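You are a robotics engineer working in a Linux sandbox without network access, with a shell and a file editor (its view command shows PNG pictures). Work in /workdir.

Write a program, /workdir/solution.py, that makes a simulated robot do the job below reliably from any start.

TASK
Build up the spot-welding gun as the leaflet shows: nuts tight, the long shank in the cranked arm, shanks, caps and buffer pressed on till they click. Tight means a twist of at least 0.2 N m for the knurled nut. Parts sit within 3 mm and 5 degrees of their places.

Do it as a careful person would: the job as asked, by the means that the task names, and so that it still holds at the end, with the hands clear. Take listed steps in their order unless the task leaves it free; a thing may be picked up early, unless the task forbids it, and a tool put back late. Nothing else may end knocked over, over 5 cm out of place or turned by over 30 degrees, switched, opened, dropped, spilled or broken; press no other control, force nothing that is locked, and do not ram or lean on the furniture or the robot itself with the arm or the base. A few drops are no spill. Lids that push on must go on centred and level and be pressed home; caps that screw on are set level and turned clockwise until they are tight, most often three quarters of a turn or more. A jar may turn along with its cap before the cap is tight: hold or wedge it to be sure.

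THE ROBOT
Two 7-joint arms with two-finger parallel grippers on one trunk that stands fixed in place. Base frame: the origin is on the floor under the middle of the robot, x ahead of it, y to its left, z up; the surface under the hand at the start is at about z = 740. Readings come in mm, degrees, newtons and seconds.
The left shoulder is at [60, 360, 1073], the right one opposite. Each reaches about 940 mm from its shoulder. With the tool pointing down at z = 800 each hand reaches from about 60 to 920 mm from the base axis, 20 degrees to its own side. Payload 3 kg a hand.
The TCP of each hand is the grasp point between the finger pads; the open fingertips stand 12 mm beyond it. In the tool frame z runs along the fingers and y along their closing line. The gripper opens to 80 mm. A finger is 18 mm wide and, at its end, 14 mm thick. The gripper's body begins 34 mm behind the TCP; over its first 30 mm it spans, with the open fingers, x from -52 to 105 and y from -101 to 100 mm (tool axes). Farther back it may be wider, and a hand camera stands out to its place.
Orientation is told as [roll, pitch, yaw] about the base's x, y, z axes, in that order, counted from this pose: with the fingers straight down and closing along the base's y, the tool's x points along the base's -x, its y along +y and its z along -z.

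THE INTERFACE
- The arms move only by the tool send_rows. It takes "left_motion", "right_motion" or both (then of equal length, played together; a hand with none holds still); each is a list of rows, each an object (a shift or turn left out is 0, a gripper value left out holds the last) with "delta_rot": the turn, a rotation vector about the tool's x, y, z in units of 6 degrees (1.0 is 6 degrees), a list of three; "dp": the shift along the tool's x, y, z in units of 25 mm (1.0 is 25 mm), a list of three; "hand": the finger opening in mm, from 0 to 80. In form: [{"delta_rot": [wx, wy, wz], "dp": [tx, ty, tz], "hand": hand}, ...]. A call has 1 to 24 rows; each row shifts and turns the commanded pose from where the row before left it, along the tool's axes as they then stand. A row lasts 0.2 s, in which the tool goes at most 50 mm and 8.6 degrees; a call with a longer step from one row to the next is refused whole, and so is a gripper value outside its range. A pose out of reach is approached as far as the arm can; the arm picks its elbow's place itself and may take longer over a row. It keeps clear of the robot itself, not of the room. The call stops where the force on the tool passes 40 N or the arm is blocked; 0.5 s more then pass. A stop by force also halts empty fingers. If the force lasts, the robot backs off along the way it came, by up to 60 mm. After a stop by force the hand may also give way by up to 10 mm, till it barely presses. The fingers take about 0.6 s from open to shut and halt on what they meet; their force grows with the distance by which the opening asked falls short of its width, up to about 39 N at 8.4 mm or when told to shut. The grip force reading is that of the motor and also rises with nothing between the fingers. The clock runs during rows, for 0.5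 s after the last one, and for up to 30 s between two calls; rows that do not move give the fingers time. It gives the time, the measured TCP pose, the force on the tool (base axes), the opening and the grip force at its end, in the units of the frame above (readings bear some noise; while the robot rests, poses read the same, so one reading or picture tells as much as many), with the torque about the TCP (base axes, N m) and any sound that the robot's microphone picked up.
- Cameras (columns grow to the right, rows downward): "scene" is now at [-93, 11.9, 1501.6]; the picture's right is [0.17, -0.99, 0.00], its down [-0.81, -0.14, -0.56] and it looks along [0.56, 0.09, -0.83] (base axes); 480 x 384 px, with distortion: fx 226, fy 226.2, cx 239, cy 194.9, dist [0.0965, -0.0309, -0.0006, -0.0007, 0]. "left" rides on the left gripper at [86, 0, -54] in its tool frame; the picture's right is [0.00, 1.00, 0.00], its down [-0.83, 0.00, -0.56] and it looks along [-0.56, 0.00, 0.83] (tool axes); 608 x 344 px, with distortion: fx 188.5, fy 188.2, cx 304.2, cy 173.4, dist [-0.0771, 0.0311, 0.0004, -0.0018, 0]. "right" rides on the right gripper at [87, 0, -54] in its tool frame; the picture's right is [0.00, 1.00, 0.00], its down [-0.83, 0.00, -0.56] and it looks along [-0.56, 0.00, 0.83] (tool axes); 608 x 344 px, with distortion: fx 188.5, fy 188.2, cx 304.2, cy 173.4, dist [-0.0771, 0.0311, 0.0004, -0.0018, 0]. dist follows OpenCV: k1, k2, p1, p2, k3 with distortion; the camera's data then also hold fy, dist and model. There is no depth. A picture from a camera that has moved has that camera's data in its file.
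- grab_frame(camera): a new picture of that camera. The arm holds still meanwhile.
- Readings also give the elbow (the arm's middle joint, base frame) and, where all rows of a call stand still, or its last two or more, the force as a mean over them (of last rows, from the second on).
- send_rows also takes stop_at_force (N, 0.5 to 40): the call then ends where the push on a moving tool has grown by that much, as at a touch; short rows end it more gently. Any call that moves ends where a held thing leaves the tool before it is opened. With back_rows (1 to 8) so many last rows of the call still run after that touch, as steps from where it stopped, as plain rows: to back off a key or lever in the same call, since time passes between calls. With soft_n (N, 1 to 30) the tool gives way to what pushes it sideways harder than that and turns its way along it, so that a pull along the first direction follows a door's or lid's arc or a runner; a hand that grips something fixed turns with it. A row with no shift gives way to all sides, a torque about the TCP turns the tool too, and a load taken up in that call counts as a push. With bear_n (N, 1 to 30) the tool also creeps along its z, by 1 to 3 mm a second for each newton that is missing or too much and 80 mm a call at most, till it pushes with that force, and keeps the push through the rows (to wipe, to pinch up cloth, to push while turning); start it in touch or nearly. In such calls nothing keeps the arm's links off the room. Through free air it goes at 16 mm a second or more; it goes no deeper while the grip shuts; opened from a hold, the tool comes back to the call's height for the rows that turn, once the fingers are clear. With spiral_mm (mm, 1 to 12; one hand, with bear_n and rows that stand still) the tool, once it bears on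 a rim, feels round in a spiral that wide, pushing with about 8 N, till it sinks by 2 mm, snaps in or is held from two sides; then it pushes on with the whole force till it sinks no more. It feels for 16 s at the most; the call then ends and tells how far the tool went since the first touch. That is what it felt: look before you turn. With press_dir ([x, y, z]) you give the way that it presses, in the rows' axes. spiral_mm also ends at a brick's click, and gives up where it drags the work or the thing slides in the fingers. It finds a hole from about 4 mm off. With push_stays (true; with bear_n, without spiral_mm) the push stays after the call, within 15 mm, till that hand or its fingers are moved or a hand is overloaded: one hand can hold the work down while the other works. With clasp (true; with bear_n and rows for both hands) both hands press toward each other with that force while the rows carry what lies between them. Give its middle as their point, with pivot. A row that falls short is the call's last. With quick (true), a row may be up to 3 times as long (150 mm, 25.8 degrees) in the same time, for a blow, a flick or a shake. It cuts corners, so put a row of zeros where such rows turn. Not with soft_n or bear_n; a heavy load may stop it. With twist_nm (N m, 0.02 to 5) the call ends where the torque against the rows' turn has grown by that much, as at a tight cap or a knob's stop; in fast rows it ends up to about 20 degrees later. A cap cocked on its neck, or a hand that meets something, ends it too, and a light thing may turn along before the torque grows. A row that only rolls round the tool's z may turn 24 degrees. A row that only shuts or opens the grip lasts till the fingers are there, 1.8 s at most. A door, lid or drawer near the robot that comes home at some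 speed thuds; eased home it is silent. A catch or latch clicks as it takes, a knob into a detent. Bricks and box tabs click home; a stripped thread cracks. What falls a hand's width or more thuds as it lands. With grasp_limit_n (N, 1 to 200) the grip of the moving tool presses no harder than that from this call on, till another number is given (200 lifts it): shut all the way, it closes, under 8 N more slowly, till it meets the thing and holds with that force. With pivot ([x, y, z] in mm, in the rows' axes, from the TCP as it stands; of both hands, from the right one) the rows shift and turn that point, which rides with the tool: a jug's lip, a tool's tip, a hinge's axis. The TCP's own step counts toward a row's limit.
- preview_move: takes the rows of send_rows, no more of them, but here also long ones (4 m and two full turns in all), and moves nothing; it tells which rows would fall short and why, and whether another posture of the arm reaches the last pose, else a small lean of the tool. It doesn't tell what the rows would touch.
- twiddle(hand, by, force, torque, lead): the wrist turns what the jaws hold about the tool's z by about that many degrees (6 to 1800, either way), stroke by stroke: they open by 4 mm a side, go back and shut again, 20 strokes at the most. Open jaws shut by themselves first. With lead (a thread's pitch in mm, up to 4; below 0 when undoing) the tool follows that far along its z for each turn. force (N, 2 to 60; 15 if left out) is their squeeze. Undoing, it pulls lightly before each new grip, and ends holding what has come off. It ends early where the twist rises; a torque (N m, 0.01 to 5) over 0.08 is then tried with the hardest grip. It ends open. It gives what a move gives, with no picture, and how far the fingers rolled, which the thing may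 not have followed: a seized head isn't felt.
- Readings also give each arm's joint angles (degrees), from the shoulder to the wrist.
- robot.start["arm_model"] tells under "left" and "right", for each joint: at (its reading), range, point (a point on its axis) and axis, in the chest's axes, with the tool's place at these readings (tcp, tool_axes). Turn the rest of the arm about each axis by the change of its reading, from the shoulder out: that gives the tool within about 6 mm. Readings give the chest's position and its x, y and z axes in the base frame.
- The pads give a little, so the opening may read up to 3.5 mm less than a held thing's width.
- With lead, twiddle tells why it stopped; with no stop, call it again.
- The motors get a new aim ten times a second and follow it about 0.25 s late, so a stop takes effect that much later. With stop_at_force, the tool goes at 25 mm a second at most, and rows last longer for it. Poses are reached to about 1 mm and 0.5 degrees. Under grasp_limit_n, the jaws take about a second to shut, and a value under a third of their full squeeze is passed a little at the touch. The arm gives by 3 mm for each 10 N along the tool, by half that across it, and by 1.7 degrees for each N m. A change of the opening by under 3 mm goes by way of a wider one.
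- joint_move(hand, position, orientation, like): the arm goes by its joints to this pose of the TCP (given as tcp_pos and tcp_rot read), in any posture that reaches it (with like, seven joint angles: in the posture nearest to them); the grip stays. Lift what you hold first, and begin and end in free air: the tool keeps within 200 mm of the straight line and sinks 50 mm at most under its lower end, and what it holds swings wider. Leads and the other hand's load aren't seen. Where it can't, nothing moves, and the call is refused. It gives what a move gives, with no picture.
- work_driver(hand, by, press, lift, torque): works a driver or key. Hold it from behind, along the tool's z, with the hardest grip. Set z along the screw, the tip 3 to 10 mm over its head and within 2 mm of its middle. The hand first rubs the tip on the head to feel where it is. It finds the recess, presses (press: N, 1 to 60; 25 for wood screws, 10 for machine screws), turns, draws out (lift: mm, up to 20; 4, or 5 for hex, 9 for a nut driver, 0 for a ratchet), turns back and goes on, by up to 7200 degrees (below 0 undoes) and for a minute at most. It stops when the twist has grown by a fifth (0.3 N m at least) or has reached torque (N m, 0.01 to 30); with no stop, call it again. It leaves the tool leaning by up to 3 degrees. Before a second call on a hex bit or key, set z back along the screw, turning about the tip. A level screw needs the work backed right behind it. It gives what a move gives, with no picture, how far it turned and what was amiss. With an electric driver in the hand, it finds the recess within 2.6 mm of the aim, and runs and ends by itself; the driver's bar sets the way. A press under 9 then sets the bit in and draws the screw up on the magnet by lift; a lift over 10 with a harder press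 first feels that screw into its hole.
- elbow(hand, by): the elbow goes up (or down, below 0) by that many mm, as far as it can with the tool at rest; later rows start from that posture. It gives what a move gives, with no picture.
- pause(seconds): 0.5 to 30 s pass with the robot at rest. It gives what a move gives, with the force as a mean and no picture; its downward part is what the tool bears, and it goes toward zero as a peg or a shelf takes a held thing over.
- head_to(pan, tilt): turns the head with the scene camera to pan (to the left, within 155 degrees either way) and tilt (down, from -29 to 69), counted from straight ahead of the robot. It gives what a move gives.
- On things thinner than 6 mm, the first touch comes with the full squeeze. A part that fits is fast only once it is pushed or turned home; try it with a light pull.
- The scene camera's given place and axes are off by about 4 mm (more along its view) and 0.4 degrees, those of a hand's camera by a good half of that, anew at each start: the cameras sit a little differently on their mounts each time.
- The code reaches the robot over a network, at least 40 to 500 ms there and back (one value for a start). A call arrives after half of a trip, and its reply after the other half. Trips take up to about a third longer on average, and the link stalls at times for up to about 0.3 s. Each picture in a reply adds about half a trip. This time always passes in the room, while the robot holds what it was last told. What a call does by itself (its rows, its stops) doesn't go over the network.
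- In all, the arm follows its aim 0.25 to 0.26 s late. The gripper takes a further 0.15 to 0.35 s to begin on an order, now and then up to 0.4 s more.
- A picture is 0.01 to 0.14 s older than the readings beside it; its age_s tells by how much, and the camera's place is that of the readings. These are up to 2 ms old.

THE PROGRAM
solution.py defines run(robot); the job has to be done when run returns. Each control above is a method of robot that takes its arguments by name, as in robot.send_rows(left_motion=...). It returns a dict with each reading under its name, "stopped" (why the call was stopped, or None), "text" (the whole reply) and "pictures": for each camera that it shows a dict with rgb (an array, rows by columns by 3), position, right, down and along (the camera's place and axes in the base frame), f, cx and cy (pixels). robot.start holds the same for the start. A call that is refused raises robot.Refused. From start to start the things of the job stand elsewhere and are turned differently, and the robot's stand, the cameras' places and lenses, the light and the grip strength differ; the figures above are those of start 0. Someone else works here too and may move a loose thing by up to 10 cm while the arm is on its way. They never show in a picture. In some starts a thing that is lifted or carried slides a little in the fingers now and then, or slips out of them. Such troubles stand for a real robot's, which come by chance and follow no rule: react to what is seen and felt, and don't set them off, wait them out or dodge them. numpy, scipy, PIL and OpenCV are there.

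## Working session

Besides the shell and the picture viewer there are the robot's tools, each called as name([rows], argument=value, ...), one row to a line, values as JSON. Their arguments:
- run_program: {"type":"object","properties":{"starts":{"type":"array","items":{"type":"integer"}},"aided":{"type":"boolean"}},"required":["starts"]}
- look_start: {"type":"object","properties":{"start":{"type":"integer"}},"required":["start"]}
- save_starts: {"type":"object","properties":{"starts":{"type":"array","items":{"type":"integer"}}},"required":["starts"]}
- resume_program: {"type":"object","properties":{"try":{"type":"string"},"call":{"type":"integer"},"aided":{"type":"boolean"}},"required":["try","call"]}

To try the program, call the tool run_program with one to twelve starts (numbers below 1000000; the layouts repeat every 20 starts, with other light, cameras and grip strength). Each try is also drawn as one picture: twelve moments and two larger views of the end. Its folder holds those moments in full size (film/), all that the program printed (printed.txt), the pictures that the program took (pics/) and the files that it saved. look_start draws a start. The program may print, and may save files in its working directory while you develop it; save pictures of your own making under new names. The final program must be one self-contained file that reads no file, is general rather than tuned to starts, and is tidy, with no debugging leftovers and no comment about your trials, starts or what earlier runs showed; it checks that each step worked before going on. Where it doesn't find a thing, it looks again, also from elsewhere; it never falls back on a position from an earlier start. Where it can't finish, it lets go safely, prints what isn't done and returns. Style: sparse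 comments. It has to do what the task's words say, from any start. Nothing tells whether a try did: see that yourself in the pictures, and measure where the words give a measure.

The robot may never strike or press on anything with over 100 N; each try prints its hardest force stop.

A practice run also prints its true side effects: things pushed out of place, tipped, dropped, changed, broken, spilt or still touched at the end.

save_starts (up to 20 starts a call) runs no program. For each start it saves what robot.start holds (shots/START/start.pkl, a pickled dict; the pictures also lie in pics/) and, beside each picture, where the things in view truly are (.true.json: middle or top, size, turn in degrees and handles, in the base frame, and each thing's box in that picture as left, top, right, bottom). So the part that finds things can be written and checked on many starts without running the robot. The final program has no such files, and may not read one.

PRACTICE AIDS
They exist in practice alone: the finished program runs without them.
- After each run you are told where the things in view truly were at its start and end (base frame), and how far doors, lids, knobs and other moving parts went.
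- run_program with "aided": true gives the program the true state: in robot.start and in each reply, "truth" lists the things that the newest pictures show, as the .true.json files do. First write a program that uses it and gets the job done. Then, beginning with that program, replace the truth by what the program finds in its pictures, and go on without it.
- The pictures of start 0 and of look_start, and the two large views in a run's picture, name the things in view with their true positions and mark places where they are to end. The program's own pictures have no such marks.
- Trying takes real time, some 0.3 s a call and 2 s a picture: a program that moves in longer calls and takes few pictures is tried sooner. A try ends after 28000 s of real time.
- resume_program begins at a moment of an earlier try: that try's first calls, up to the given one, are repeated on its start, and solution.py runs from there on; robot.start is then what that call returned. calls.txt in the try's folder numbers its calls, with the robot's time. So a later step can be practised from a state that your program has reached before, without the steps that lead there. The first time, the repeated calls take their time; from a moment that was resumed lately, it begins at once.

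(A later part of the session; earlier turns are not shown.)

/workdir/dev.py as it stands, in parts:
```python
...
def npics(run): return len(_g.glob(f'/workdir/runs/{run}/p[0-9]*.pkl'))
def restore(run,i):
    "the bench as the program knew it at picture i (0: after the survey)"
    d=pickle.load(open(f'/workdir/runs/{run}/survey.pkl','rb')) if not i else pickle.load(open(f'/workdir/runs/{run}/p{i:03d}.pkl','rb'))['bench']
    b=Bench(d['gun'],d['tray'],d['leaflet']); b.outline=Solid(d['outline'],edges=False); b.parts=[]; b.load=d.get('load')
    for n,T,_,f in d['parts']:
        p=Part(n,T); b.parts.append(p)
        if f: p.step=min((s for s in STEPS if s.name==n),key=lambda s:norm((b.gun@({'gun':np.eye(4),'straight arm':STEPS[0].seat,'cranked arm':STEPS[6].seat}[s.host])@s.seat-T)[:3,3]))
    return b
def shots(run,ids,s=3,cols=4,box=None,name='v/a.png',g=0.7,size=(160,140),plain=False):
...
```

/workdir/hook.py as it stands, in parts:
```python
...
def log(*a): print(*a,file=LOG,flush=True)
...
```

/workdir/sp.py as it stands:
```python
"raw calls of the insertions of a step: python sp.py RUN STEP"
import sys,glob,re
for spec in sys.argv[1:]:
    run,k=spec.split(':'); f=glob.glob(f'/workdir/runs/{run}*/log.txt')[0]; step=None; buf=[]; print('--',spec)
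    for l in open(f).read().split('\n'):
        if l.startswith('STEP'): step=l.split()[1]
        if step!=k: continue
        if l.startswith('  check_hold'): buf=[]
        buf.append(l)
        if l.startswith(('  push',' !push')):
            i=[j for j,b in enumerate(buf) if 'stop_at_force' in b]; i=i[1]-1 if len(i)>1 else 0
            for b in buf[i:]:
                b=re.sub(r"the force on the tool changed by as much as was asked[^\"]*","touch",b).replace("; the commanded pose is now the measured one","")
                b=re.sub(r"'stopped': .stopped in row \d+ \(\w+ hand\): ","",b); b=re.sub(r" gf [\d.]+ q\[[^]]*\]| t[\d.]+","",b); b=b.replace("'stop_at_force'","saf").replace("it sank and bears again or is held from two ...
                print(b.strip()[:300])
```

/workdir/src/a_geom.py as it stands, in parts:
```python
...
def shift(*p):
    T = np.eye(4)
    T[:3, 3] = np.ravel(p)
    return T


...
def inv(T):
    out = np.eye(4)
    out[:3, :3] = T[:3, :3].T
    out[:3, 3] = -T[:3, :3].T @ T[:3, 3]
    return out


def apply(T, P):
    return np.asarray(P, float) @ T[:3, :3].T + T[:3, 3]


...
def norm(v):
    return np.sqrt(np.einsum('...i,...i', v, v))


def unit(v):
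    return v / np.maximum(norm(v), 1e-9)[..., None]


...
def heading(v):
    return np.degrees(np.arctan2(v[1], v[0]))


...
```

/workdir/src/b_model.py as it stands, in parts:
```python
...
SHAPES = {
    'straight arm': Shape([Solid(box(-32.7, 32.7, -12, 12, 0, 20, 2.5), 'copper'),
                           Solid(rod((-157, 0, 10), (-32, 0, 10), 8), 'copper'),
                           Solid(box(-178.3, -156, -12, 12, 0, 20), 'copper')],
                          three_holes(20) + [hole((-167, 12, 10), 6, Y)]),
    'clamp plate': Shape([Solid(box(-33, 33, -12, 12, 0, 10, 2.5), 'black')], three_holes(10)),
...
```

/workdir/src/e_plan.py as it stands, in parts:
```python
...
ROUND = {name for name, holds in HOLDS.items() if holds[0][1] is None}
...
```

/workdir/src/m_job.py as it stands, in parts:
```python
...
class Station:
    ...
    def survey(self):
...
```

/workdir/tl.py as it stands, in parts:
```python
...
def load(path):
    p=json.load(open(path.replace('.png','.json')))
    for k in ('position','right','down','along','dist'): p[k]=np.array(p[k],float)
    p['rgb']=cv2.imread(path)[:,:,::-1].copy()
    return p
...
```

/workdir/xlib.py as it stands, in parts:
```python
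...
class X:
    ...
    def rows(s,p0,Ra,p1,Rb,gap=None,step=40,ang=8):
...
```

run_program(starts=[12,13,14,15,16,17,18,19], aided=true)

```text
start 12: the program ran to its end; ended at 1933 s after 926 calls; force stops 0; side effects: none; picture: runs/012_start12/film.png
truly, at the start (base frame, mm): straight copper arm middle [412.0, 138.0, 750.0], turned -97.0 degrees; black clamp plate middle [619.0, 340.0, 745.0], turned -162.0 degrees; thrust washer middle [627.0, -110.0, 757.0], turned -90.0 degrees; cranked moving arm middle [454.0, 498.0, 760.0], turned -104.0 degrees; large pivot bush middle [569.0, -341.0, 752.0], turned -64.0 degrees; spacer sleeve middle [419.0, -47.0, 755.0], turned 126.0 degrees; green side plate middle [458.0, 314.0, 745.0], turned 36.0 degrees; small link bush middle [441.0, -334.0, 747.0], turned 105.0 degrees; link pin middle [460.0, -389.0, 759.0], turned 40.0 degrees; braided copper shunt middle [659.0, 493.0, 747.0], turned 8.0 degrees; knurled nut middle [371.0, 293.0, 747.0], turned 18.0 degrees; knurled nut middle [727.0, -48.0, 747.0], turned 32.0 degrees; knurled nut middle [390.0, -127.0, 747.0], turned -179.0 degrees; knurled nut middle [345.0, -205.0, 747.0], turned -35.0 degrees; knurled nut middle [428.0, -223.0, 747.0], turned 66.0 degrees; rubber buffer middle [572.0, -65.0, 749.0], turned -39.0 degrees
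truly, at the end (base frame, mm): straight copper arm middle [496.0, 220.0, 785.0], turned -90.0 degrees; black clamp plate middle [496.0, 146.0, 800.0], turned 90.0 degrees; thrust washer middle [596.0, 140.0, 774.0], turned -67.0 degrees; cranked moving arm middle [638.0, 216.0, 781.0], turned -100.0 degrees; large pivot bush middle [596.0, 140.0, 802.0], turned -8.0 degrees; spacer sleeve middle [596.0, 76.0, 785.0], turned 125.0 degrees; green side plate middle [458.0, 314.0, 745.0], turned 36.0 degrees; small link bush middle [655.0, 121.0, 795.0], turned -163.0 degrees; link pin middle [400.0, 126.0, 747.0], turned -128.0 degrees; braided copper shunt middle [659.0, 493.0, 747.0], turned 8.0 degrees; knurled nut middle [496.0, 146.0, 812.0], turned 8.0 degrees; knurled nut middle [727.0, -48.0, 747.0], turned 32.0 degrees; knurled nut middle [390.0, -127.0, 747.0], turned -179.0 degrees; knurled nut middle [345.0, -205.0, 747.0], turned -35.0 degrees; knurled nut middle [428.0, -223.0, 747.0], turned 66.0 degrees; rubber buffer middle [663.0, 184.0, 785.0], turned 34.0 degrees
Stopped: the pin would not go on. Not fitted: pin, side plate, nut, nut, shunt, nut, nut, short shank, long shank, cap, cap.

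start 13: the program ran to its end; ended at 1568 s after 821 calls; force stops 9, the hardest at 54 N; side effects: none; picture: runs/012_start13/film.png
truly, at the start (base frame, mm): straight copper arm middle [426.0, 187.0, 750.0], turned -89.0 degrees; black clamp plate middle [526.0, 272.0, 745.0], turned -118.0 degrees; thrust washer middle [677.0, -160.0, 757.0], turned -90.0 degrees; cranked moving arm middle [538.0, 429.0, 760.0], turned -91.0 degrees; large pivot bush middle [758.0, -300.0, 752.0], turned -93.0 degrees; spacer sleeve middle [459.0, -394.0, 755.0], turned 89.0 degrees; green side plate middle [481.0, 79.0, 745.0], turned -90.0 degrees; small link bush middle [461.0, -116.0, 747.0], turned -83.0 degrees; link pin middle [724.0, -385.0, 759.0], turned -146.0 degrees; braided copper shunt middle [690.0, 338.0, 747.0], turned -156.0 degrees; knurled nut middle [476.0, -71.0, 747.0], turned -125.0 degrees; knurled nut middle [403.0, 4.0, 747.0], turned -154.0 degrees; knurled nut middle [466.0, -232.0, 747.0], turned 171.0 degrees; knurled nut middle [557.0, -391.0, 747.0], turned 67.0 degrees; knurled nut middle [458.0, -181.0, 747.0], turned 174.0 degrees; rubber buffer middle [775.0, -106.0, 749.0], turned 179.0 degrees
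truly, at the end (base frame, mm): straight copper arm middle [547.0, 170.0, 785.0], turned -91.0 degrees; black clamp plate middle [546.0, 96.0, 800.0], turned -90.0 degrees; cranked moving arm middle [688.0, 167.0, 791.0], turned -100.0 degrees; spacer sleeve middle [646.0, 27.0, 785.0], turned 119.0 degrees; green side plate middle [646.0, 58.0, 806.0], turned -90.0 degrees; small link bush middle [706.0, 72.0, 795.0], turned -7.0 degrees; link pin middle [706.0, 75.0, 803.0], turned -133.0 degrees; braided copper shunt middle [690.0, 338.0, 747.0], turned -156.0 degrees; knurled nut middle [619.0, 56.0, 772.0], turned -84.0 degrees; knurled nut middle [546.0, 96.0, 812.0], turned -160.0 degrees; knurled nut middle [637.0, 30.0, 861.0], turned 146.0 degrees; knurled nut middle [669.0, 16.0, 769.0], turned 96.0 degrees; knurled nut middle [646.0, 90.0, 818.0], turned -155.0 degrees; rubber buffer middle [713.0, 134.0, 786.0], turned 163.0 degrees; short electrode shank middle [548.0, -154.0, 756.0], turned 90.0 degrees; domed electrode cap middle [552.0, -251.0, 756.0], turned 90.0 degrees
Stopped: the hands cannot get at the nut. Not fitted: nut, shunt, nut, nut, short shank, long shank, cap, cap.

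start 14: the program ran to its end; ended at 1381 s after 843 calls; force stops 0; side effects: none; picture: runs/012_start14/film.png
truly, at the start (base frame, mm): straight copper arm middle [258.0, 267.0, 750.0], turned -88.0 degrees; black clamp plate middle [407.0, 431.0, 745.0], turned -135.0 degrees; thrust washer middle [527.0, -60.0, 757.0], turned -90.0 degrees; cranked moving arm middle [309.0, 668.0, 760.0], turned -101.0 degrees; large pivot bush middle [600.0, -261.0, 752.0], turned 75.0 degrees; spacer sleeve middle [274.0, -117.0, 755.0], turned 179.0 degrees; green side plate middle [329.0, 96.0, 745.0], turned 58.0 degrees; small link bush middle [324.0, -115.0, 747.0], turned -130.0 degrees; link pin middle [412.0, 9.0, 759.0], turned 42.0 degrees; braided copper shunt middle [626.0, 569.0, 747.0], turned 167.0 degrees; knurled nut middle [333.0, 207.0, 747.0], turned 163.0 degrees; knurled nut middle [281.0, -3.0, 747.0], turned -5.0 degrees; knurled nut middle [330.0, 3.0, 747.0], turned 176.0 degrees; knurled nut middle [291.0, -275.0, 747.0], turned 29.0 degrees; knurled nut middle [344.0, -310.0, 747.0], turned 42.0 degrees; rubber buffer middle [260.0, -172.0, 749.0], turned 90.0 degrees
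truly, at the end (base frame, mm): straight copper arm middle [395.0, 270.0, 785.0], turned -89.0 degrees; black clamp plate middle [396.0, 196.0, 800.0], turned 90.0 degrees; cranked moving arm middle [526.0, 273.0, 795.0], turned -91.0 degrees; large pivot bush middle [496.0, 190.0, 788.0], turned 105.0 degrees; spacer sleeve middle [496.0, 126.0, 785.0], turned -141.0 degrees; green side plate middle [496.0, 158.0, 805.0], turned 90.0 degrees; small link bush middle [558.0, 181.0, 793.0], turned -84.0 degrees; link pin middle [558.0, 182.0, 793.0], turned 113.0 degrees; braided copper shunt middle [486.0, 200.0, 802.0], turned -91.0 degrees; knurled nut middle [333.0, 207.0, 747.0], turned 163.0 degrees; knurled nut middle [396.0, 196.0, 812.0], turned -27.0 degrees; knurled nut middle [496.0, 190.0, 818.0], turned 154.0 degrees; knurled nut middle [496.0, 126.0, 818.0], turned 83.0 degrees; knurled nut middle [442.0, 152.0, 807.0], turned 14.0 degrees; rubber buffer middle [563.0, 234.0, 784.0], turned 151.0 degrees; short electrode shank middle [398.0, -54.0, 756.0], turned 90.0 degrees
Stopped: the nut would not go on. Not fitted: nut, short shank, long shank, cap, cap.

start 15: the program ran to its end; ended at 795 s after 423 calls; force stops 0; side effects: none; picture: runs/012_start15/film.png
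truly, at the start (base frame, mm): straight copper arm middle [367.0, 122.0, 750.0], turned -105.0 degrees; black clamp plate middle [497.0, 288.0, 745.0], turned 63.0 degrees; thrust washer middle [577.0, -210.0, 757.0], turned -90.0 degrees; cranked moving arm middle [351.0, 428.0, 760.0], turned -94.0 degrees; large pivot bush middle [572.0, -152.0, 752.0], turned -90.0 degrees; spacer sleeve middle [332.0, -349.0, 755.0], turned 9.0 degrees; green side plate middle [588.0, 261.0, 745.0], turned 127.0 degrees; small link bush middle [729.0, -190.0, 747.0], turned 121.0 degrees; link pin middle [371.0, -172.0, 759.0], turned 154.0 degrees; braided copper shunt middle [608.0, 482.0, 747.0], turned 65.0 degrees; knurled nut middle [363.0, -77.0, 747.0], turned -52.0 degrees; knurled nut middle [275.0, -119.0, 747.0], turned 54.0 degrees; knurled nut middle [339.0, -436.0, 747.0], turned -106.0 degrees; knurled nut middle [287.0, 12.0, 747.0], turned -149.0 degrees; knurled nut middle [368.0, -276.0, 747.0], turned -50.0 degrees; rubber buffer middle [705.0, -395.0, 749.0], turned -135.0 degrees
truly, at the end (base frame, mm): straight copper arm middle [445.0, 120.0, 785.0], turned -90.0 degrees; black clamp plate middle [446.0, 46.0, 800.0], turned 90.0 degrees; thrust washer middle [546.0, 40.0, 772.0], turned -89.0 degrees; cranked moving arm middle [351.0, 428.0, 760.0], turned -94.0 degrees; large pivot bush middle [572.0, -152.0, 752.0], turned -90.0 degrees; spacer sleeve middle [332.0, -349.0, 755.0], turned 9.0 degrees; green side plate middle [588.0, 261.0, 745.0], turned 127.0 degrees; small link bush middle [729.0, -190.0, 747.0], turned 121.0 degrees; link pin middle [371.0, -172.0, 759.0], turned 154.0 degrees; braided copper shunt middle [608.0, 482.0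, 747.0], turned 65.0 degrees; knurled nut middle [446.0, 46.0, 812.0], turned -27.0 degrees; knurled nut middle [275.0, -119.0, 747.0], turned 54.0 degrees; knurled nut middle [339.0, -436.0, 747.0], turned -106.0 degrees; knurled nut middle [287.0, 12.0, 747.0], turned -149.0 degrees; knurled nut middle [368.0, -276.0, 747.0], turned -50.0 degrees; rubber buffer middle [613.0, 84.0, 784.0], turned -89.0 degrees
Stopped: the sleeve would not go on. Not fitted: sleeve, cranked arm, large bush, small bush, pin, side plate, nut, nut, shunt, nut, nut, short shank, long shank, cap, cap.

start 16: the program ran to its end; ended at 541 s after 300 calls; force stops 0; side effects: none; picture: runs/012_start16/film.png
truly, at the start (base frame, mm): straight copper arm middle [353.0, 210.0, 750.0], turned -93.0 degrees; black clamp plate middle [704.0, 446.0, 745.0], turned 61.0 degrees; thrust washer middle [636.0, -163.0, 757.0], turned -91.0 degrees; cranked moving arm middle [420.0, 429.0, 760.0], turned 24.0 degrees; large pivot bush middle [343.0, -109.0, 752.0], turned -164.0 degrees; spacer sleeve middle [703.0, -96.0, 755.0], turned 136.0 degrees; green side plate middle [423.0, 149.0, 745.0], turned -104.0 degrees; small link bush middle [415.0, 55.0, 747.0], turned 17.0 degrees; link pin middle [407.0, 0.0, 759.0], turned -34.0 degrees; braided copper shunt middle [632.0, 300.0, 747.0], turned -150.0 degrees; knurled nut middle [557.0, -101.0, 747.0], turned 89.0 degrees; knurled nut middle [349.0, -22.0, 747.0], turned 133.0 degrees; knurled nut middle [418.0, -322.0, 747.0], turned -93.0 degrees; knurled nut middle [378.0, -238.0, 747.0], turned -107.0 degrees; knurled nut middle [736.0, -241.0, 747.0], turned 13.0 degrees; rubber buffer middle [721.0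, -313.0, 749.0], turned -158.0 degrees
truly, at the end (base frame, mm): straight copper arm middle [496.0, 170.0, 785.0], turned -90.0 degrees; black clamp plate middle [496.0, 96.0, 800.0], turned -90.0 degrees; thrust washer middle [622.0, 47.0, 762.0], turned 8.0 degrees; cranked moving arm middle [420.0, 429.0, 760.0], turned 24.0 degrees; large pivot bush middle [343.0, -109.0, 752.0], turned -164.0 degrees; spacer sleeve middle [703.0, -96.0, 755.0], turned 136.0 degrees; green side plate middle [423.0, 149.0, 745.0], turned -104.0 degrees; small link bush middle [415.0, 55.0, 747.0], turned 17.0 degrees; link pin middle [407.0, 0.0, 759.0], turned -34.0 degrees; braided copper shunt middle [632.0, 300.0, 747.0], turned -150.0 degrees; knurled nut middle [557.0, -101.0, 747.0], turned 89.0 degrees; knurled nut middle [496.0, 96.0, 812.0], turned 131.0 degrees; knurled nut middle [418.0, -322.0, 747.0], turned -93.0 degrees; knurled nut middle [378.0, -238.0, 747.0], turned -107.0 degrees; knurled nut middle [736.0, -241.0, 747.0], turned 13.0 degrees; rubber buffer middle [663.0, 134.0, 784.0], turned -98.0 degrees
Stopped: the hands cannot get at the washer. Not fitted: washer, sleeve, cranked arm, large bush, small bush, pin, side plate, nut, nut, shunt, nut, nut, short shank, long shank, cap, cap.

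start 17: the program ran to its end; ended at 1982 s after 1036 calls; force stops 0; side effects: none; picture: runs/012_start17/film.png
truly, at the start (base frame, mm): straight copper arm middle [317.0, 240.0, 750.0], turned -82.0 degrees; black clamp plate middle [626.0, 361.0, 745.0], turned -69.0 degrees; thrust washer middle [589.0, -112.0, 757.0], turned -89.0 degrees; cranked moving arm middle [339.0, 499.0, 760.0], turned -35.0 degrees; large pivot bush middle [381.0, -161.0, 752.0], turned 113.0 degrees; spacer sleeve middle [311.0, -168.0, 755.0], turned -21.0 degrees; green side plate middle [532.0, 365.0, 745.0], turned -118.0 degrees; small link bush middle [331.0, -4.0, 747.0], turned 28.0 degrees; link pin middle [617.0, -358.0, 759.0], turned -148.0 degrees; braided copper shunt middle [576.0, 511.0, 747.0], turned -140.0 degrees; knurled nut middle [357.0, -77.0, 747.0], turned 154.0 degrees; knurled nut middle [352.0, 40.0, 747.0], turned -95.0 degrees; knurled nut middle [519.0, -50.0, 747.0], turned 56.0 degrees; knurled nut middle [666.0, 62.0, 747.0], turned 5.0 degrees; knurled nut middle [406.0, -314.0, 747.0], turned -160.0 degrees; rubber buffer middle [542.0, -208.0, 757.0], turned -116.0 degrees
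truly, at the end (base frame, mm): straight copper arm middle [445.0, 220.0, 785.0], turned -89.0 degrees; black clamp plate middle [446.0, 146.0, 800.0], turned -90.0 degrees; thrust washer middle [546.0, 140.0, 772.0], turned -72.0 degrees; cranked moving arm middle [576.0, 222.0, 795.0], turned -91.0 degrees; large pivot bush middle [546.0, 140.0, 788.0], turned 121.0 degrees; spacer sleeve middle [546.0, 76.0, 785.0], turned 10.0 degrees; green side plate middle [546.0, 108.0, 805.0], turned -90.0 degrees; small link bush middle [608.0, 130.0, 793.0], turned 36.0 degrees; link pin middle [608.0, 130.0, 794.0], turned -102.0 degrees; braided copper shunt middle [537.0, 150.0, 802.0], turned -91.0 degrees; knurled nut middle [546.0, 140.0, 818.0], turned 154.0 degrees; knurled nut middle [446.0, 146.0, 812.0], turned -80.0 degrees; knurled nut middle [580.0, 199.0, 807.0], turned 109.0 degrees; knurled nut middle [546.0, 76.0, 818.0], turned -30.0 degrees; knurled nut middle [492.0, 102.0, 807.0], turned -125.0 degrees; rubber buffer middle [613.0, 184.0, 784.0], turned -72.0 degrees
Stopped: the hands cannot get at the cap. Not fitted: cap.

start 18: the program ran to its end; ended at 1875 s after 900 calls; force stops 0; side effects: xgun shunt on the floor; picture: runs/012_start18/film.png
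truly, at the start (base frame, mm): straight copper arm middle [372.0, 230.0, 750.0], turned -90.0 degrees; black clamp plate middle [620.0, 397.0, 745.0], turned -63.0 degrees; thrust washer middle [627.0, -110.0, 757.0], turned -90.0 degrees; cranked moving arm middle [400.0, 498.0, 760.0], turned -101.0 degrees; large pivot bush middle [438.0, -258.0, 752.0], turned 106.0 degrees; spacer sleeve middle [377.0, 6.0, 755.0], turned 169.0 degrees; green side plate middle [421.0, 171.0, 745.0], turned -96.0 degrees; small link bush middle [679.0, -309.0, 747.0], turned 54.0 degrees; link pin middle [520.0, -303.0, 759.0], turned 9.0 degrees; braided copper shunt middle [644.0, 648.0, 747.0], turned 60.0 degrees; knurled nut middle [359.0, -75.0, 747.0], turned -160.0 degrees; knurled nut middle [726.0, -32.0, 747.0], turned 129.0 degrees; knurled nut middle [375.0, 70.0, 747.0], turned -38.0 degrees; knurled nut middle [464.0, 73.0, 748.0], turned 12.0 degrees; knurled nut middle [384.0, -273.0, 747.0], turned -91.0 degrees; rubber buffer middle [669.0, -201.0, 749.0], turned -92.0 degrees
truly, at the end (base frame, mm): straight copper arm middle [496.0, 220.0, 785.0], turned -90.0 degrees; black clamp plate middle [496.0, 146.0, 800.0], turned -90.0 degrees; cranked moving arm middle [624.0, 223.0, 795.0], turned -90.0 degrees; large pivot bush middle [596.0, 140.0, 788.0], turned 132.0 degrees; green side plate middle [596.0, 108.0, 805.0], turned -90.0 degrees; small link bush middle [658.0, 133.0, 792.0], turned 105.0 degrees; link pin middle [658.0, 133.0, 792.0], turned 55.0 degrees; knurled nut middle [596.0, 140.0, 818.0], turned -110.0 degrees; knurled nut middle [596.0, 76.0, 818.0], turned 70.0 degrees; knurled nut middle [496.0, 146.0, 812.0], turned -46.0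 degrees; knurled nut middle [464.0, 73.0, 748.0], turned 12.0 degrees; knurled nut middle [475.0, -180.0, 755.0], turned -87.0 degrees; rubber buffer middle [663.0, 184.0, 784.0], turned -56.0 degrees; short electrode shank middle [498.0, -104.0, 756.0], turned 90.0 degrees; domed electrode cap middle [502.0, -201.0, 756.0], turned 90.0 degrees; long electrode shank middle [505.0, -151.0, 756.0], turned 90.0 degrees
^^^^^^^^
  File "solution.py", line 2006, in g
    if after: after(o,c,*a,**k)
              ~~~~~^^^^^^^^^^^^
  File "solution.py", line 2027, in <lambda>
    wrap_(Station,'review',lambda st,*a:list(st.bench.parts),lambda o,c,st,views,*a:log(' !review',len(views),'last p%d'%views[-1].number,'forgot',[pd(p) for p in c if p not in st.bench.parts],'found',[pd(p) for p in st.bench.parts if p not in c],'missing',st.missing()),True)
                                                                                                                         ~~~~~^^^^
IndexError: list index out of range

start 19: the program ran to its end; ended at 1073 s after 557 calls; force stops 0; side effects: none; picture: runs/012_start19/film.png
truly, at the start (base frame, mm): straight copper arm middle [410.0, 194.0, 750.0], turned -88.0 degrees; black clamp plate middle [529.0, 284.0, 745.0], turned -2.0 degrees; thrust washer middle [678.0, -154.0, 757.0], turned -98.0 degrees; cranked moving arm middle [451.0, 466.0, 760.0], turned -109.0 degrees; large pivot bush middle [420.0, -341.0, 752.0], turned -176.0 degrees; spacer sleeve middle [746.0, -113.0, 755.0], turned -157.0 degrees; green side plate middle [474.0, 102.0, 745.0], turned -97.0 degrees; small link bush middle [617.0, -291.0, 755.0], turned 59.0 degrees; link pin middle [543.0, -375.0, 759.0], turned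 -30.0 degrees; braided copper shunt middle [676.0, 398.0, 747.0], turned 78.0 degrees; knurled nut middle [462.0, 213.0, 747.0], turned -32.0 degrees; knurled nut middle [465.0, -98.0, 747.0], turned 40.0 degrees; knurled nut middle [470.0, -48.0, 747.0], turned 101.0 degrees; knurled nut middle [595.0, -399.0, 747.0], turned -89.0 degrees; knurled nut middle [464.0, -252.0, 747.0], turned -132.0 degrees; rubber buffer middle [707.0, -349.0, 749.0], turned -178.0 degrees
truly, at the end (base frame, mm): straight copper arm middle [547.0, 170.0, 785.0], turned -91.0 degrees; black clamp plate middle [546.0, 96.0, 800.0], turned -90.0 degrees; cranked moving arm middle [690.0, 166.0, 782.0], turned -101.0 degrees; large pivot bush middle [646.0, 90.0, 795.0], turned -153.0 degrees; spacer sleeve middle [646.0, 26.0, 785.0], turned 158.0 degrees; green side plate middle [474.0, 102.0, 745.0], turned -97.0 degrees; small link bush middle [753.0, 170.0, 748.0], turned -83.0 degrees; link pin middle [543.0, -375.0, 759.0], turned -30.0 degrees; braided copper shunt middle [674.0, 393.0, 747.0], turned 84.0 degrees; knurled nut middle [546.0, 96.0, 812.0], turned -96.0 degrees; knurled nut middle [465.0, -98.0, 747.0], turned 40.0 degrees; knurled nut middle [470.0, -48.0, 747.0], turned 101.0 degrees; knurled nut middle [595.0, -399.0, 747.0], turned -89.0 degrees; knurled nut middle [464.0, -252.0, 747.0], turned -132.0 degrees; rubber buffer middle [713.0, 134.0, 785.0], turned -178.0 degrees; short electrode shank middle [551.0, -131.0, 756.0], turned 82.0 degrees
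Stopped: the hands cannot get at the small bush. Not fitted: small bush, pin, side plate, nut, nut, shunt, nut, nut, short shank, long shank, cap, cap.
```

```bash
cd /workdir; python lg.py 012_start12 | cut -c1-220 | head -50; python lg.py 012_start12 6,7 | cut -c1-200
```

```text
== 012_start12
SURVEY gun [596.2 138.3 740.1] missing [] cpu 49
STEP 0 straight arm t82.2 pic20
 !hold False [0.0 0.0 0.0] [0.0 0.0 0.0]  <T[-3.6 -7.9 -21.3] t44 y10>
 !bring failed gap 16.9
 !set_down
 !search straight arm [774.9 -301.2 756.7]
 !review 3 last p26 forgot [] found ['straight arm [771.9 -304.6 750.9] t0 <T[1.1 1.6 -0.9] t0 y0>'] missing []
STEP 3 buffer t450.4 pic39
 !search buffer [572.0 -66.1 750.3]
 !review 3 last p43 forgot [] found ['buffer [543.4 -58.9 749.8] t0 <T[-0.4 1.9 -0.8] t0>'] missing []
 !take failed
STEP 8 small bush t719.8 pic63
 !push failed calls 6 at [3.4 3.0 4.2] drop 3 pecks 1 spirals 1  pitch 10
 !push failed calls 6 at [8.0 2.2 5.0] drop 3 pecks 1 spirals 2  pitch 10
 !set_down
 !search small bush [400.6 124.8 746.7]
 !review 3 last p70 forgot [] found ['small bush [395.0 121.6 747.1] t0 <T[0.0 1.4 -0.1] t0>'] missing []
 !push failed calls 8 at [6.1 -0.8 9.8] drop 3 pecks 1 spirals 3  pitch 0
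 !push failed calls 8 at [-4.7 -6.7 10.0] drop 3 pecks 1 spirals 3  pitch 0
 !set_down
 !search small bush [398.6 124.9 746.7]
 !review 3 last p77 forgot [] found ['small bush [398.2 125.2 746.8] t0 <T[-0.2 0.8 0.2] t0>'] missing []
 !push failed calls 6 at [5.6 -1.4 4.6] drop 3 pecks 1 spirals 2  pitch 1
 !push failed calls 7 at [9.0 -3.0 5.7] drop 3 pecks 1 spirals 3  pitch 0
 !set_down
 !search small bush [399.9 123.1 746.5]
 !review 3 last p84 forgot [] found ['small bush [398.3 123.9 746.9] t0 <T[-0.3 1.1 0.1] t0>'] missing []
STEP 9 pin t1201.9 pic88
 !seen [92, 93, 94] h8.9 q0.46  <T[-1.5 -3.4 11.9] t26>
 !hold True [-0.0 -0.0 -1.9] [0.1 0.5 -0.0]  <T[-2.8 -2.0 2.6] t19>
 !push failed calls 7 at [5.4 2.2 5.7] drop 1 pecks 1 spirals 3  pitch 1
 !push failed calls 10 at [-5.5 6.2 3.6] drop 1 pecks 1 spirals 1  pitch 1
 !set_down
 !search pin [399.3 125.8 756.5]
 !review 3 last p101 forgot [] found ['pin [397.8 124.4 748.3] t85 <T[2.2 2.6 -1.3] t78>'] missing []
 choose 27.0 relay L0/0 y-21 pin [397.8 124.4 748.3] t85 <T[2.2 2.6 -1.3] t78> 6s
 !set_down
 !search pin [400.0 124.7 748.2]
 !review 3 last p106 forgot [] found ['pin [399.7 123.0 748.2] t85 <T[-0.7 3.0 -1.2] t79>'] missing []
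 choose 27.1 relay L0/0 y5 pin [399.7 123.0 748.2] t85 <T[-0.7 3.0 -1.2] t79> 6s
 !set_down
 !search pin [400.1 125.6 748.0]
 !review 3 last p111 forgot [] found ['pin [396.8 125.4 748.3] t85 <T[2.2 2.6 -1.3] t79>'] missing []
 choose 27.0 relay L0/0 y-22 pin [396.8 125.4 748.3] t85 <T[2.2 2.6 -1.3] t79> 5s
 !set_down
 !search pin [400.0 123.3 748.5]
 !review 3 last p116 forgot [] found ['pin [399.7 125.9 748.2] t85 <T[0.3 0.1 -1.2] t79>'] missing []
 choose 18.7 relay R9/0 y-213 pin [399.7 125.9 748.2] t85 <T[0.3 0.1 -1.2] t79> 5s
 !travel failed right [410.2 118.9 802.3] [405.8 125.5 798.8] None
STEP 6 cranked arm t610.1 pic55
 choose 1.1 fit L9/0 y47 cranked arm [453.9 495.6 760.6] t0 <T[0.1 2.4 -0.6] t0 y-0> 0s
  approach p56 q0.67 off [-0.3 -0.0 0.2] -0.1  <T[0.4 2.4 -0.8] t0 y-0>
  take p57 q0.53 off [-0.6 0.1 0.3] 0.0  <T[0.6 2.2 -1.1] t0 y-1>
  take gap 33.0/32.3
  register p58 [0.2 0.4 -0.1] 
  check_hold p58 q0.45 off [-0.0 -0.2 0.1] -0.0  <T[0.7 1.9 -1.9] t1 y-0>
  push calls 16 at [-0.3 -0.6 0.9] drop 0 pecks 1 spirals 0  pitch 10
  seen [59] h0.4 q0.62  <T[1.9 1.5 -0.1] t1 y0>
STEP 7 large bush t663.2 pic59
 choose 1.8 fit R0/0 y0 large bush [569.1 -342.4 752.3] t0 <T[-0.1 1.4 -0.3] t0> 1s
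  approach p60 q0.82 off [0.2 -0.7 -0.0] 0.0  <T[-0.3 2.1 -0.3] t0>
  take p61 q0.80 off [-0.4 -0.5 -0.0] 0.0  <T[-0.7 1.8 -0.3] t0>
  take gap 28.2/30.0
  register p62 [-0.0 0.8 0.1] 
  check_hold p62 q0.75 off [-0.0 0.0 -0.1] 0.0  <T[-1.3 0.6 -0.3] t1>
  push calls 14 at [-0.7 0.0 2.7] drop 3 pecks 1 spirals 1  pitch 1
  seen [63] h2.5 q0.86  <T[-0.2 1.7 0.9] t1>
```

```bash
cd /workdir && sed -i "s/i=i\[1\]-1 if len(i)>1 else 0/i=max(0,len(buf)-int(__import__('os').environ.get('N',8)))/" sp.py && python sp.py 012_start12:8 | head -16 | cut -c1-220;  python lg.py 012_start12 8 | head -8 | cut -c1-200; for s in 13 19; do python lg.py 012_start$s 7,8 | head -20| cut -c1-200; done
```

```text
-- 012_start12:8
[446] r 6 {saf: 5} [655.9 128.9 825.3] r[-0.2 -9.8 44.1] F[0.1 -0.1 -0.4] M[0.03 -0.01 0.01] gap 18.5
[447] r 4 {saf: 5} [655.4 130.4 819.7] r[-0.1 -9.8 44.1] F[0.3 0.9 0.3] M[-0.01 -0.03 -0.01] gap 18.5
[448] r 4 {saf: 5} [656.5 128.9 816.3] r[0.3 -10.1 44.1] F[-0.5 0.3 -0.3] M[0.01 0.0 -0.01] gap 18.5
[449] r 4 {saf: 5} [656.0 129.0 813.7] r[-0.2 -10.0 44.1] F[0.1 -0.7 3.6] M[0.01 0.04 -0.02] gap 18.5
[450] r 4 {saf: 5} [657.2 130.2 813.3] r[-0.3 -10.1 44.2] F[-0.8 0.4 -0.2] M[-0.02 0.02 -0.01] gap 18.4 {touch"}
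[451] r 5 {saf: 10} [656.5 129.6 813.0] r[-0.1 -10.1 44.0] F[1.0 1.0 0.4] M[-0.02 0.0 -0.03] gap 18.4 {touch"}
[452] r 3 {'bear_n': 8 'spiral_mm': 3} [659.1 125.9 809.3] r[0.0 -9.6 44.8] F[-1.1 -1.0 3.2] M[-0.04 0.07 0.01] gap 18.6 {sank' 'the right tool went since the first touch': '[2.4 -3.8 -3.7]'}
!push failed calls 6 at [3.4 3.0 4.2] drop 3 pecks 1 spirals 1  pitch 10
[460] r 1  [655.7 129.7 823.3] r[-0.2 -9.9 14.1] F[0.1 0.2 -0.6] M[-0.03 -0.03 0.02] gap 18.6
[461] r 4 {saf: 5} [655.9 129.8 820.8] r[-0.3 -9.9 14.1] F[-1.2 1.1 -0.3] M[0.01 -0.02 0.02] gap 18.6
[462] r 4 {saf: 5} [655.9 129.4 816.0] r[0.3 -10.0 14.0] F[0.3 -0.8 -0.2] M[0.01 -0.01 -0.03] gap 18.6
[463] r 4 {saf: 5} [655.6 129.9 815.0] r[0.3 -10.0 14.0] F[-0.3 0.6 1.1] M[0.02 -0.01 0.01] gap 18.6 {touch"}
[464] r 6 {saf: 10} [656.9 130.2 814.9] r[0.2 -10.0 14.0] F[0.9 -0.1 0.9] M[0.01 -0.02 -0.02] gap 18.1 {touch"}
[465] r 3 {'bear_n': 8 'spiral_mm': 3} [659.1 128.4 814.3] r[0.3 -10.5 12.8] F[-0.3 4.6 7.4] M[0.06 -0.01 0.0] gap 18.0 {'the right tool went since the first touch': '[2.7 -1.7 -0.6]'}
[466] r 3 {'bear_n': 8 'spiral_mm': 3} [658.2 122.4 809.9] r[-1.3 -9.7 13.9] F[0.7 -0.7 2.2] M[-0.03 -0.02 -0.03] gap 18.0 {sank' 'the right tool went since the first touch': '[-1.2 -5.9 -4.4]'}
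STEP 8 small bush t719.8 pic63
 choose 3.3 fit R-10/0 y-15 small bush [441.4 -334.6 747.2] t0 1s
  approach p64 q0.85 off [0.4 -0.1 -0.0] 0.0  <T[-0.8 0.7 -0.2] t0>
  take p65 q0.80 off [0.8 -0.7 0.0] 0.0  <T[-2.5 1.0 -0.2] t0>
  take gap 18.5/20.0
  register p66 [0.2 -0.7 -0.5] host [-0.4 0.2 35.0] -0.9
  check_hold p66 q0.75 off [0.1 0.2 0.0] 0.0  <T[-1.5 0.0 -0.0] t1>
 !push failed calls 6 at [3.4 3.0 4.2] drop 3 pecks 1 spirals 1  pitch 10
STEP 7 large bush t835.7 pic73
 choose 2.0 fit R0/0 y0 large bush [758.6 -301.7 752.3] t0 <T[-0.6 1.7 -0.3] t0> 1s
  approach p74 q0.84 off [0.4 -0.6 -0.0] 0.0  <T[-1.0 2.3 -0.2] t0>
  take p75 q0.76 off [-0.3 -1.0 -0.0] 0.0  <T[-1.1 2.0 -0.2] t1>
  take gap 29.1/30.0
  register p76 [0.1 0.2 0.2] 
  check_hold p76 q0.73 off [-0.0 -0.0 -0.0] 0.0  <T[-0.6 1.0 -0.2] t1>
  push calls 15 at [-0.7 0.1 2.7] drop 3 pecks 1 spirals 0  pitch 0
  seen [77] h1.8 q0.91  <T[-0.5 1.8 1.2] t0>
STEP 8 small bush t890.7 pic77
 choose 1.6 fit L0/0 y-90 small bush [461.8 -117.1 747.0] t0 1s
  approach p78 q0.83 off [0.1 -0.3 -0.0] 0.0  <T[-0.9 1.4 0.0] t0>
  take p79 q0.70 off [0.1 -1.0 0.0] 0.0  <T[-0.8 2.0 -0.0] t0>
  take gap 18.6/20.0
  register p80 [-0.2 0.1 0.1] host [-0.4 0.9 35.0] -0.2
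  check_hold p80 q0.65 off [-0.1 0.1 -0.0] 0.0  <T[-1.1 1.8 0.3] t0>
  push calls 5 at [0.1 -0.3 3.0] drop 3 pecks 1 spirals 0  pitch 0
  seen [81] h-0.3 q0.92  <T[-1.5 1.5 0.2] t1>
STEP 7 large bush t716.0 pic65
 choose 2.1 fit R0/0 y0 large bush [420.4 -340.7 752.5] t0 <T[-0.4 -0.3 -0.5] t0> 1s
  approach p66 q0.84 off [0.1 -0.9 -0.0] 0.0  <T[-0.5 0.6 -0.5] t0>
  take p67 q0.76 off [0.7 -0.3 0.0] 0.0  <T[-0.9 1.0 -0.5] t0>
  take gap 27.9/30.0
  register p68 [0.6 0.7 0.3] 
  check_hold p68 q0.74 off [-0.0 -0.0 -0.0] 0.0  <T[-1.8 -0.0 -0.5] t0>
  push calls 14 at [-0.9 0.4 3.7] drop 3 pecks 1 spirals 0  pitch 0
  seen [69] h1.7 q0.92  <T[-0.8 0.3 0.8] t1>
STEP 8 small bush t767.8 pic69
 choose 3.6 fit R-10/0 y-15 small bush [617.9 -291.2 755.4] t0 1s
  approach p70 q0.75 off [1.1 -0.4 -0.0] 0.0  <T[-2.0 0.5 -0.3] t0>
  take p71 q0.77 off [2.2 -1.1 0.1] 0.0  <T[-4.1 1.4 -0.4] t0>
  take gap 18.3/20.0
  register p72 [-0.3 -0.6 -0.5] host [-0.4 -0.0 35.0] 0.2
  check_hold p72 q0.40 off [0.2 0.3 -0.0] 0.0  <T[-3.6 -1.0 0.1] t0>
 !push failed calls 6 at [4.8 3.4 3.2] drop 3 pecks 1 spirals 1  pitch 9
  register p73 [0.3 0.2 -0.1] host [-0.7 -0.3 35.0] 0.4
  check_hold p73 q0.46 off [-0.1 0.0 -0.0] 0.0  <T[-3.0 -2.6 1.6] t9>
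 !bring failed gap 18.3
```

```bash
cd /workdir && python -c "
from dev import *
shots('012_start19',[70,71,72],5,3,size=(90,80))
import shutil; shutil.copy('v/a.png','v/b.png')
shots('012_start19',[70,71,72],5,3,size=(90,80),plain=True)
a,b=cv2.imread('v/b.png'),cv2.imread('v/a.png'); cv2.imwrite('v/a.png',np.vstack([a,b]))
"
```

```text
(no output)
```

View /workdir/v/a.png

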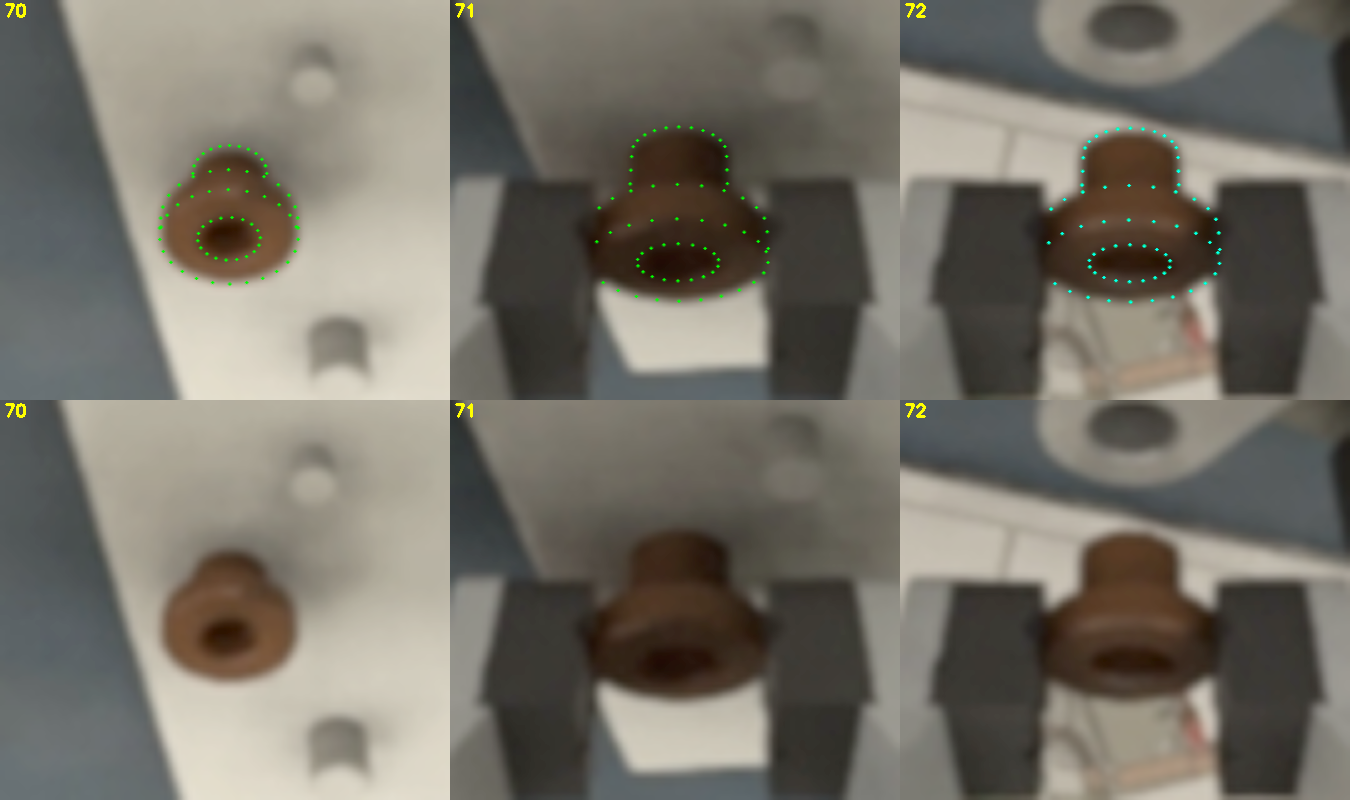

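```bash
cd /workdir && cat > acc.py <<'EOF'
"errors of the approach and take looks against the truth, along the tool's level x: python acc.py RUN"
from dev import *
import re,glob
def truth_of(d,name,c):
    ts=[t for t in d['truth'] if all(x in t['name'].split() for x in name.split())]
    return min(ts,key=lambda t:norm(t['centre']-c)) if ts else None
if __name__=='__main__':
  for f in sorted(glob.glob(f'runs/{sys.argv[1]}*/log.txt')):
    run=f.split('/')[1]; I=pickle.load(open(f'runs/{run}/items.pkl','rb')); rows={'left':[],'right':[]}
    b=restore(run,0); T0={}
    for i in range(1,21):
        for t in pickle.load(open(f'runs/{run}/p{i:03d}.pkl','rb'))['truth']: T0[tuple(t['centre'])]=t
    E=np.array([truth_of({'truth':T0.values()},p.name,p.centre)['centre']-p.centre for p in b.parts if p.name in ROUND and 'shank' not in p.name and p.name!='cap'])
    off=np.median(E,0); print(run,'survey off',off.round(1),'sd',E.std(0).round(1),'mount',[(a[0][:3,3].round(1).tolist()) for a in pickle.load(open(f'runs/{run}/survey.pkl','rb'))['arms'].values()])
    for kind,i in re.findall(r'  (approach|take) p(\d+)',open(f).read()):
        d=pickle.load(open(f'runs/{run}/p{int(i):03d}.pkl','rb')); n,T,_=I[int(i)][0]; c=apply(T,SHAPES[n].centre); t=truth_of(d,n,c)
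        if t and n in ROUND and T[2,2]>.99 and norm(t['centre']-c)<7:
            e=c+off-t['centre']; x=unit(d['tool'][:3,0]*(1,1,0))
            rows[d['arm']].append('%s%s%.1f'%('' if kind=='take' else ' %s/%d '%(n[:3],round(np.degrees(np.arcsin(d['tool'][2,0])))),'>'*(kind=='take'),e@x))
    for a in rows: print('  ',a[0],''.join(rows[a][:22]))
EOF
python acc.py 012
```

```text
012_start12 survey off [-0.1  1.1 -0.5] sd [0.3 0.5 0.3] mount [[1.3, -1.7, 2.0], [-0.0, -1.1, 0.2]]
   l  buf/19 -1.4>0.9 sma/0 -0.2>-0.3 sma/0 -0.1>-1.4 sma/0 -0.4>-0.6 pin/0 -3.8>-4.4 pin/0 -0.1>-0.6
   r  nut/0 -0.1>-2.6 was/0 -0.5>-0.6 sle/0 0.7>0.7 lar/0 -0.2>-0.5 sma/-10 -0.6>-2.3 pin/-10 -0.2>-1.0
012_start13 survey off [-0.5  1.2 -0.5] sd [0.3 0.3 0.3] mount [[-0.0, 2.2, 1.7], [0.3, -1.0, -0.1]]
   l  sma/0 -0.2>-0.8 nut/0 -1.4>-1.5
   r  nut/0 0.6>-0.2 buf/-18 0.4>-2.9 was/0 -0.0>-1.1 sle/0 -0.8>-1.3 lar/0 -0.5>-0.6 pin/-18 -0.4>-0.9 nut/0 -0.3>-0.5 nut/0 0.2>-0.5 nut/-10 1.6>1.4
012_start14 survey off [-0.4  0.5 -0.5] sd [0.2 0.3 0.2] mount [[-3.3, 0.4, -2.7], [-1.4, 0.4, -2.9]]
   l  buf/0 -0.2>-2.2 sle/0 0.8>-0.1 sma/0 -0.9>-1.3 pin/11 0.4>0.5 nut/0 -1.3>-0.9 nut/0 -0.3>-0.7
   r  nut/0 0.8>0.5 was/0 0.8>-0.1 lar/0 -0.3>-0.4 nut/0 -0.6>0.0
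012_start15 survey off [-0.4 -0.3 -0.4] sd [0.3 0.3 0.2] mount [[-2.6, -1.6, -1.9], [1.8, 1.9, -0.9]]
   l  buf/0 -1.0>-1.1
   r  nut/0 1.0>-0.1 buf/0 -0.6>-2.3 was/0 -0.1>-1.1
012_start16 survey off [ 0.4  0.8 -0.9] sd [0.4 0.4 0.4] mount [[0.2, 4.5, -3.1], [2.9, -0.9, 0.7]]
   l 
   r  nut/0 0.8>-0.5 buf/-10 -0.9>-0.4 was/0 -0.6>-0.7
012_start17 survey off [ 0.8 -0.4 -0. ] sd [0.3 0.3 0.2] mount [[-0.3, 0.8, 3.9], [0.2, -1.5, -1.1]]
   l  buf/-10 -0.8>-1.5 sle/0 0.3>0.1 sma/0 -0.3>-1.2 nut/11 -0.4>0.4 nut/18 -0.4>-1.1
   r  nut/0 0.5>-1.9 was/0 -0.7>-1.7 lar/0 -0.6>-0.3 pin/0 0.0>-0.5 nut/0 0.6>-0.6 nut/0 -0.7>-0.9
012_start18 survey off [-0.3 -0.1 -0.2] sd [0.4 0.3 0.3] mount [[-0.4, -2.0, 3.0], [-0.2, -0.4, -0.7]]
   l  buf/0 -0.5>-2.5 sle/0 -0.3>-1.0 lar/0 0.2>0.1 nut/0 -0.0>-0.6 nut/0 0.2>-1.3
   r  nut/0 -0.0>-0.6 was/0 -0.5>-1.2 sma/-10 -0.1>-0.9 pin/-18 -0.8>-2.0 nut/-10 -0.9>-0.7
012_start19 survey off [-0.8  0.3 -0.6] sd [0.3 0.4 0.3] mount [[-1.4, 2.9, 2.6], [1.4, 0.9, -2.6]]
   l  nut/0 0.1>-0.6 sma/0 -0.5>-1.8 sma/0 -1.0>-1.1
   r  buf/-18 -1.3>-3.8 was/0 -1.0>-1.4 sle/-10 -0.5>-1.8 lar/0 0.3>-0.1 sma/-10 -1.2>-3.5
```

```bash
cd /workdir && cat > acc2.py <<'EOF'
from acc import *
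A=[];B=[];R=[]
for f in sorted(glob.glob(f'runs/{sys.argv[1]}*/log.txt')):
    run=f.split('/')[1]; I=pickle.load(open(f'runs/{run}/items.pkl','rb')); S=pickle.load(open(f'runs/{run}/survey.pkl','rb'))
    b=restore(run,0); T0={}
    for i in range(1,21):
        for t in pickle.load(open(f'runs/{run}/p{i:03d}.pkl','rb'))['truth']: T0[tuple(t['centre'])]=t
    off=np.mean([truth_of({'truth':T0.values()},p.name,p.centre)['centre']-p.centre for p in b.parts if p.name in ROUND and 'shank' not in p.name and p.name!='cap'],0)
    txt=open(f).read(); o=[]
    for m in re.finditer(r'  take p(\d+)[^\n]*\n  take gap(?:[^\n]*\n    \[)*[^\n]*\n  register p(\d+) \[([^\]]*)\]',txt):
        i,j=int(m[1]),int(m[2]); reg=np.array(m[3].split(),float); d=[pickle.load(open(f'runs/{run}/p{k:03d}.pkl','rb')) for k in (i,j)]
        n,T,_=I[i][0]
        if n not in ROUND or 'shank' in n or n=='cap': continue
        W=[shift(S['arms'][x['arm']][1]-x['bias']+off)@x['tool'] for x in d]
        t0=truth_of(d[0],n,T[:3,3]); h=apply(inv(W[0]),t0['centre']); c=apply(W[1],h); t1=truth_of(d[1],n,c)
        if not t1 or t1['tilt']>2: continue
        e=c-t1['centre']; tot=reg+d[1]['bias']-S['arms'][d[1]['arm']][1]; x=unit(W[1][:3,0]*(1,1,0))
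        if norm(e)<4: A.append(e); B.append(e+tot); R.append((tot@x,tot@np.cross(Z,x),tot[2]))
    gt=[t for x in (pickle.load(open(f'runs/{run}/p{npics(run):03d}.pkl','rb')),) for t in x['truth']]
    print(run,'gun+off',(b.gun[:3,3]+off).round(1),'yaw %.2f'%heading(b.gun[:3,0]),'left bias',S['arms']['left'][1].round(1))
print(len(A),'plain',np.mean(A,0),np.std(A,0),'registered',np.mean(B,0),np.std(B,0),'reg in tool',np.mean(R,0),np.std(R,0))
EOF
python acc2.py 012
```

```text
012_start12 gun+off [596.  139.4 739.6] yaw -90.01 left bias [-0.8 -1.9 -0.1]
012_start13 gun+off [646.2  89.6 739.4] yaw -89.99 left bias [ 0.  -1.9  0. ]
012_start14 gun+off [495.9 189.7 740. ] yaw -90.03 left bias [-0.1 -1.4  0.9]
012_start15 gun+off [546.1  39.9 739.5] yaw -90.01 left bias [ 1.  -0.8  0.1]
012_start16 gun+off [595.8  89.6 740.1] yaw -90.01 left bias [-1.5 -1.1  0.2]
012_start17 gun+off [546.3 139.8 739.3] yaw -90.09 left bias [-0.3  1.4  0. ]
012_start18 gun+off [596.3 140.  739.5] yaw -90.06 left bias [ 1.6 -0.3 -0.1]
012_start19 gun+off [646.1  89.9 739.6] yaw -90.02 left bias [ 1.4 -0.9  0. ]
63 plain [-0.03  0.02  0.16] [0.52 0.46 0.39] registered [ 0.1  -0.16  0.28] [0.56 0.59 0.43] reg in tool [0.05 0.18 0.13] [0.36 0.43 0.24]
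```

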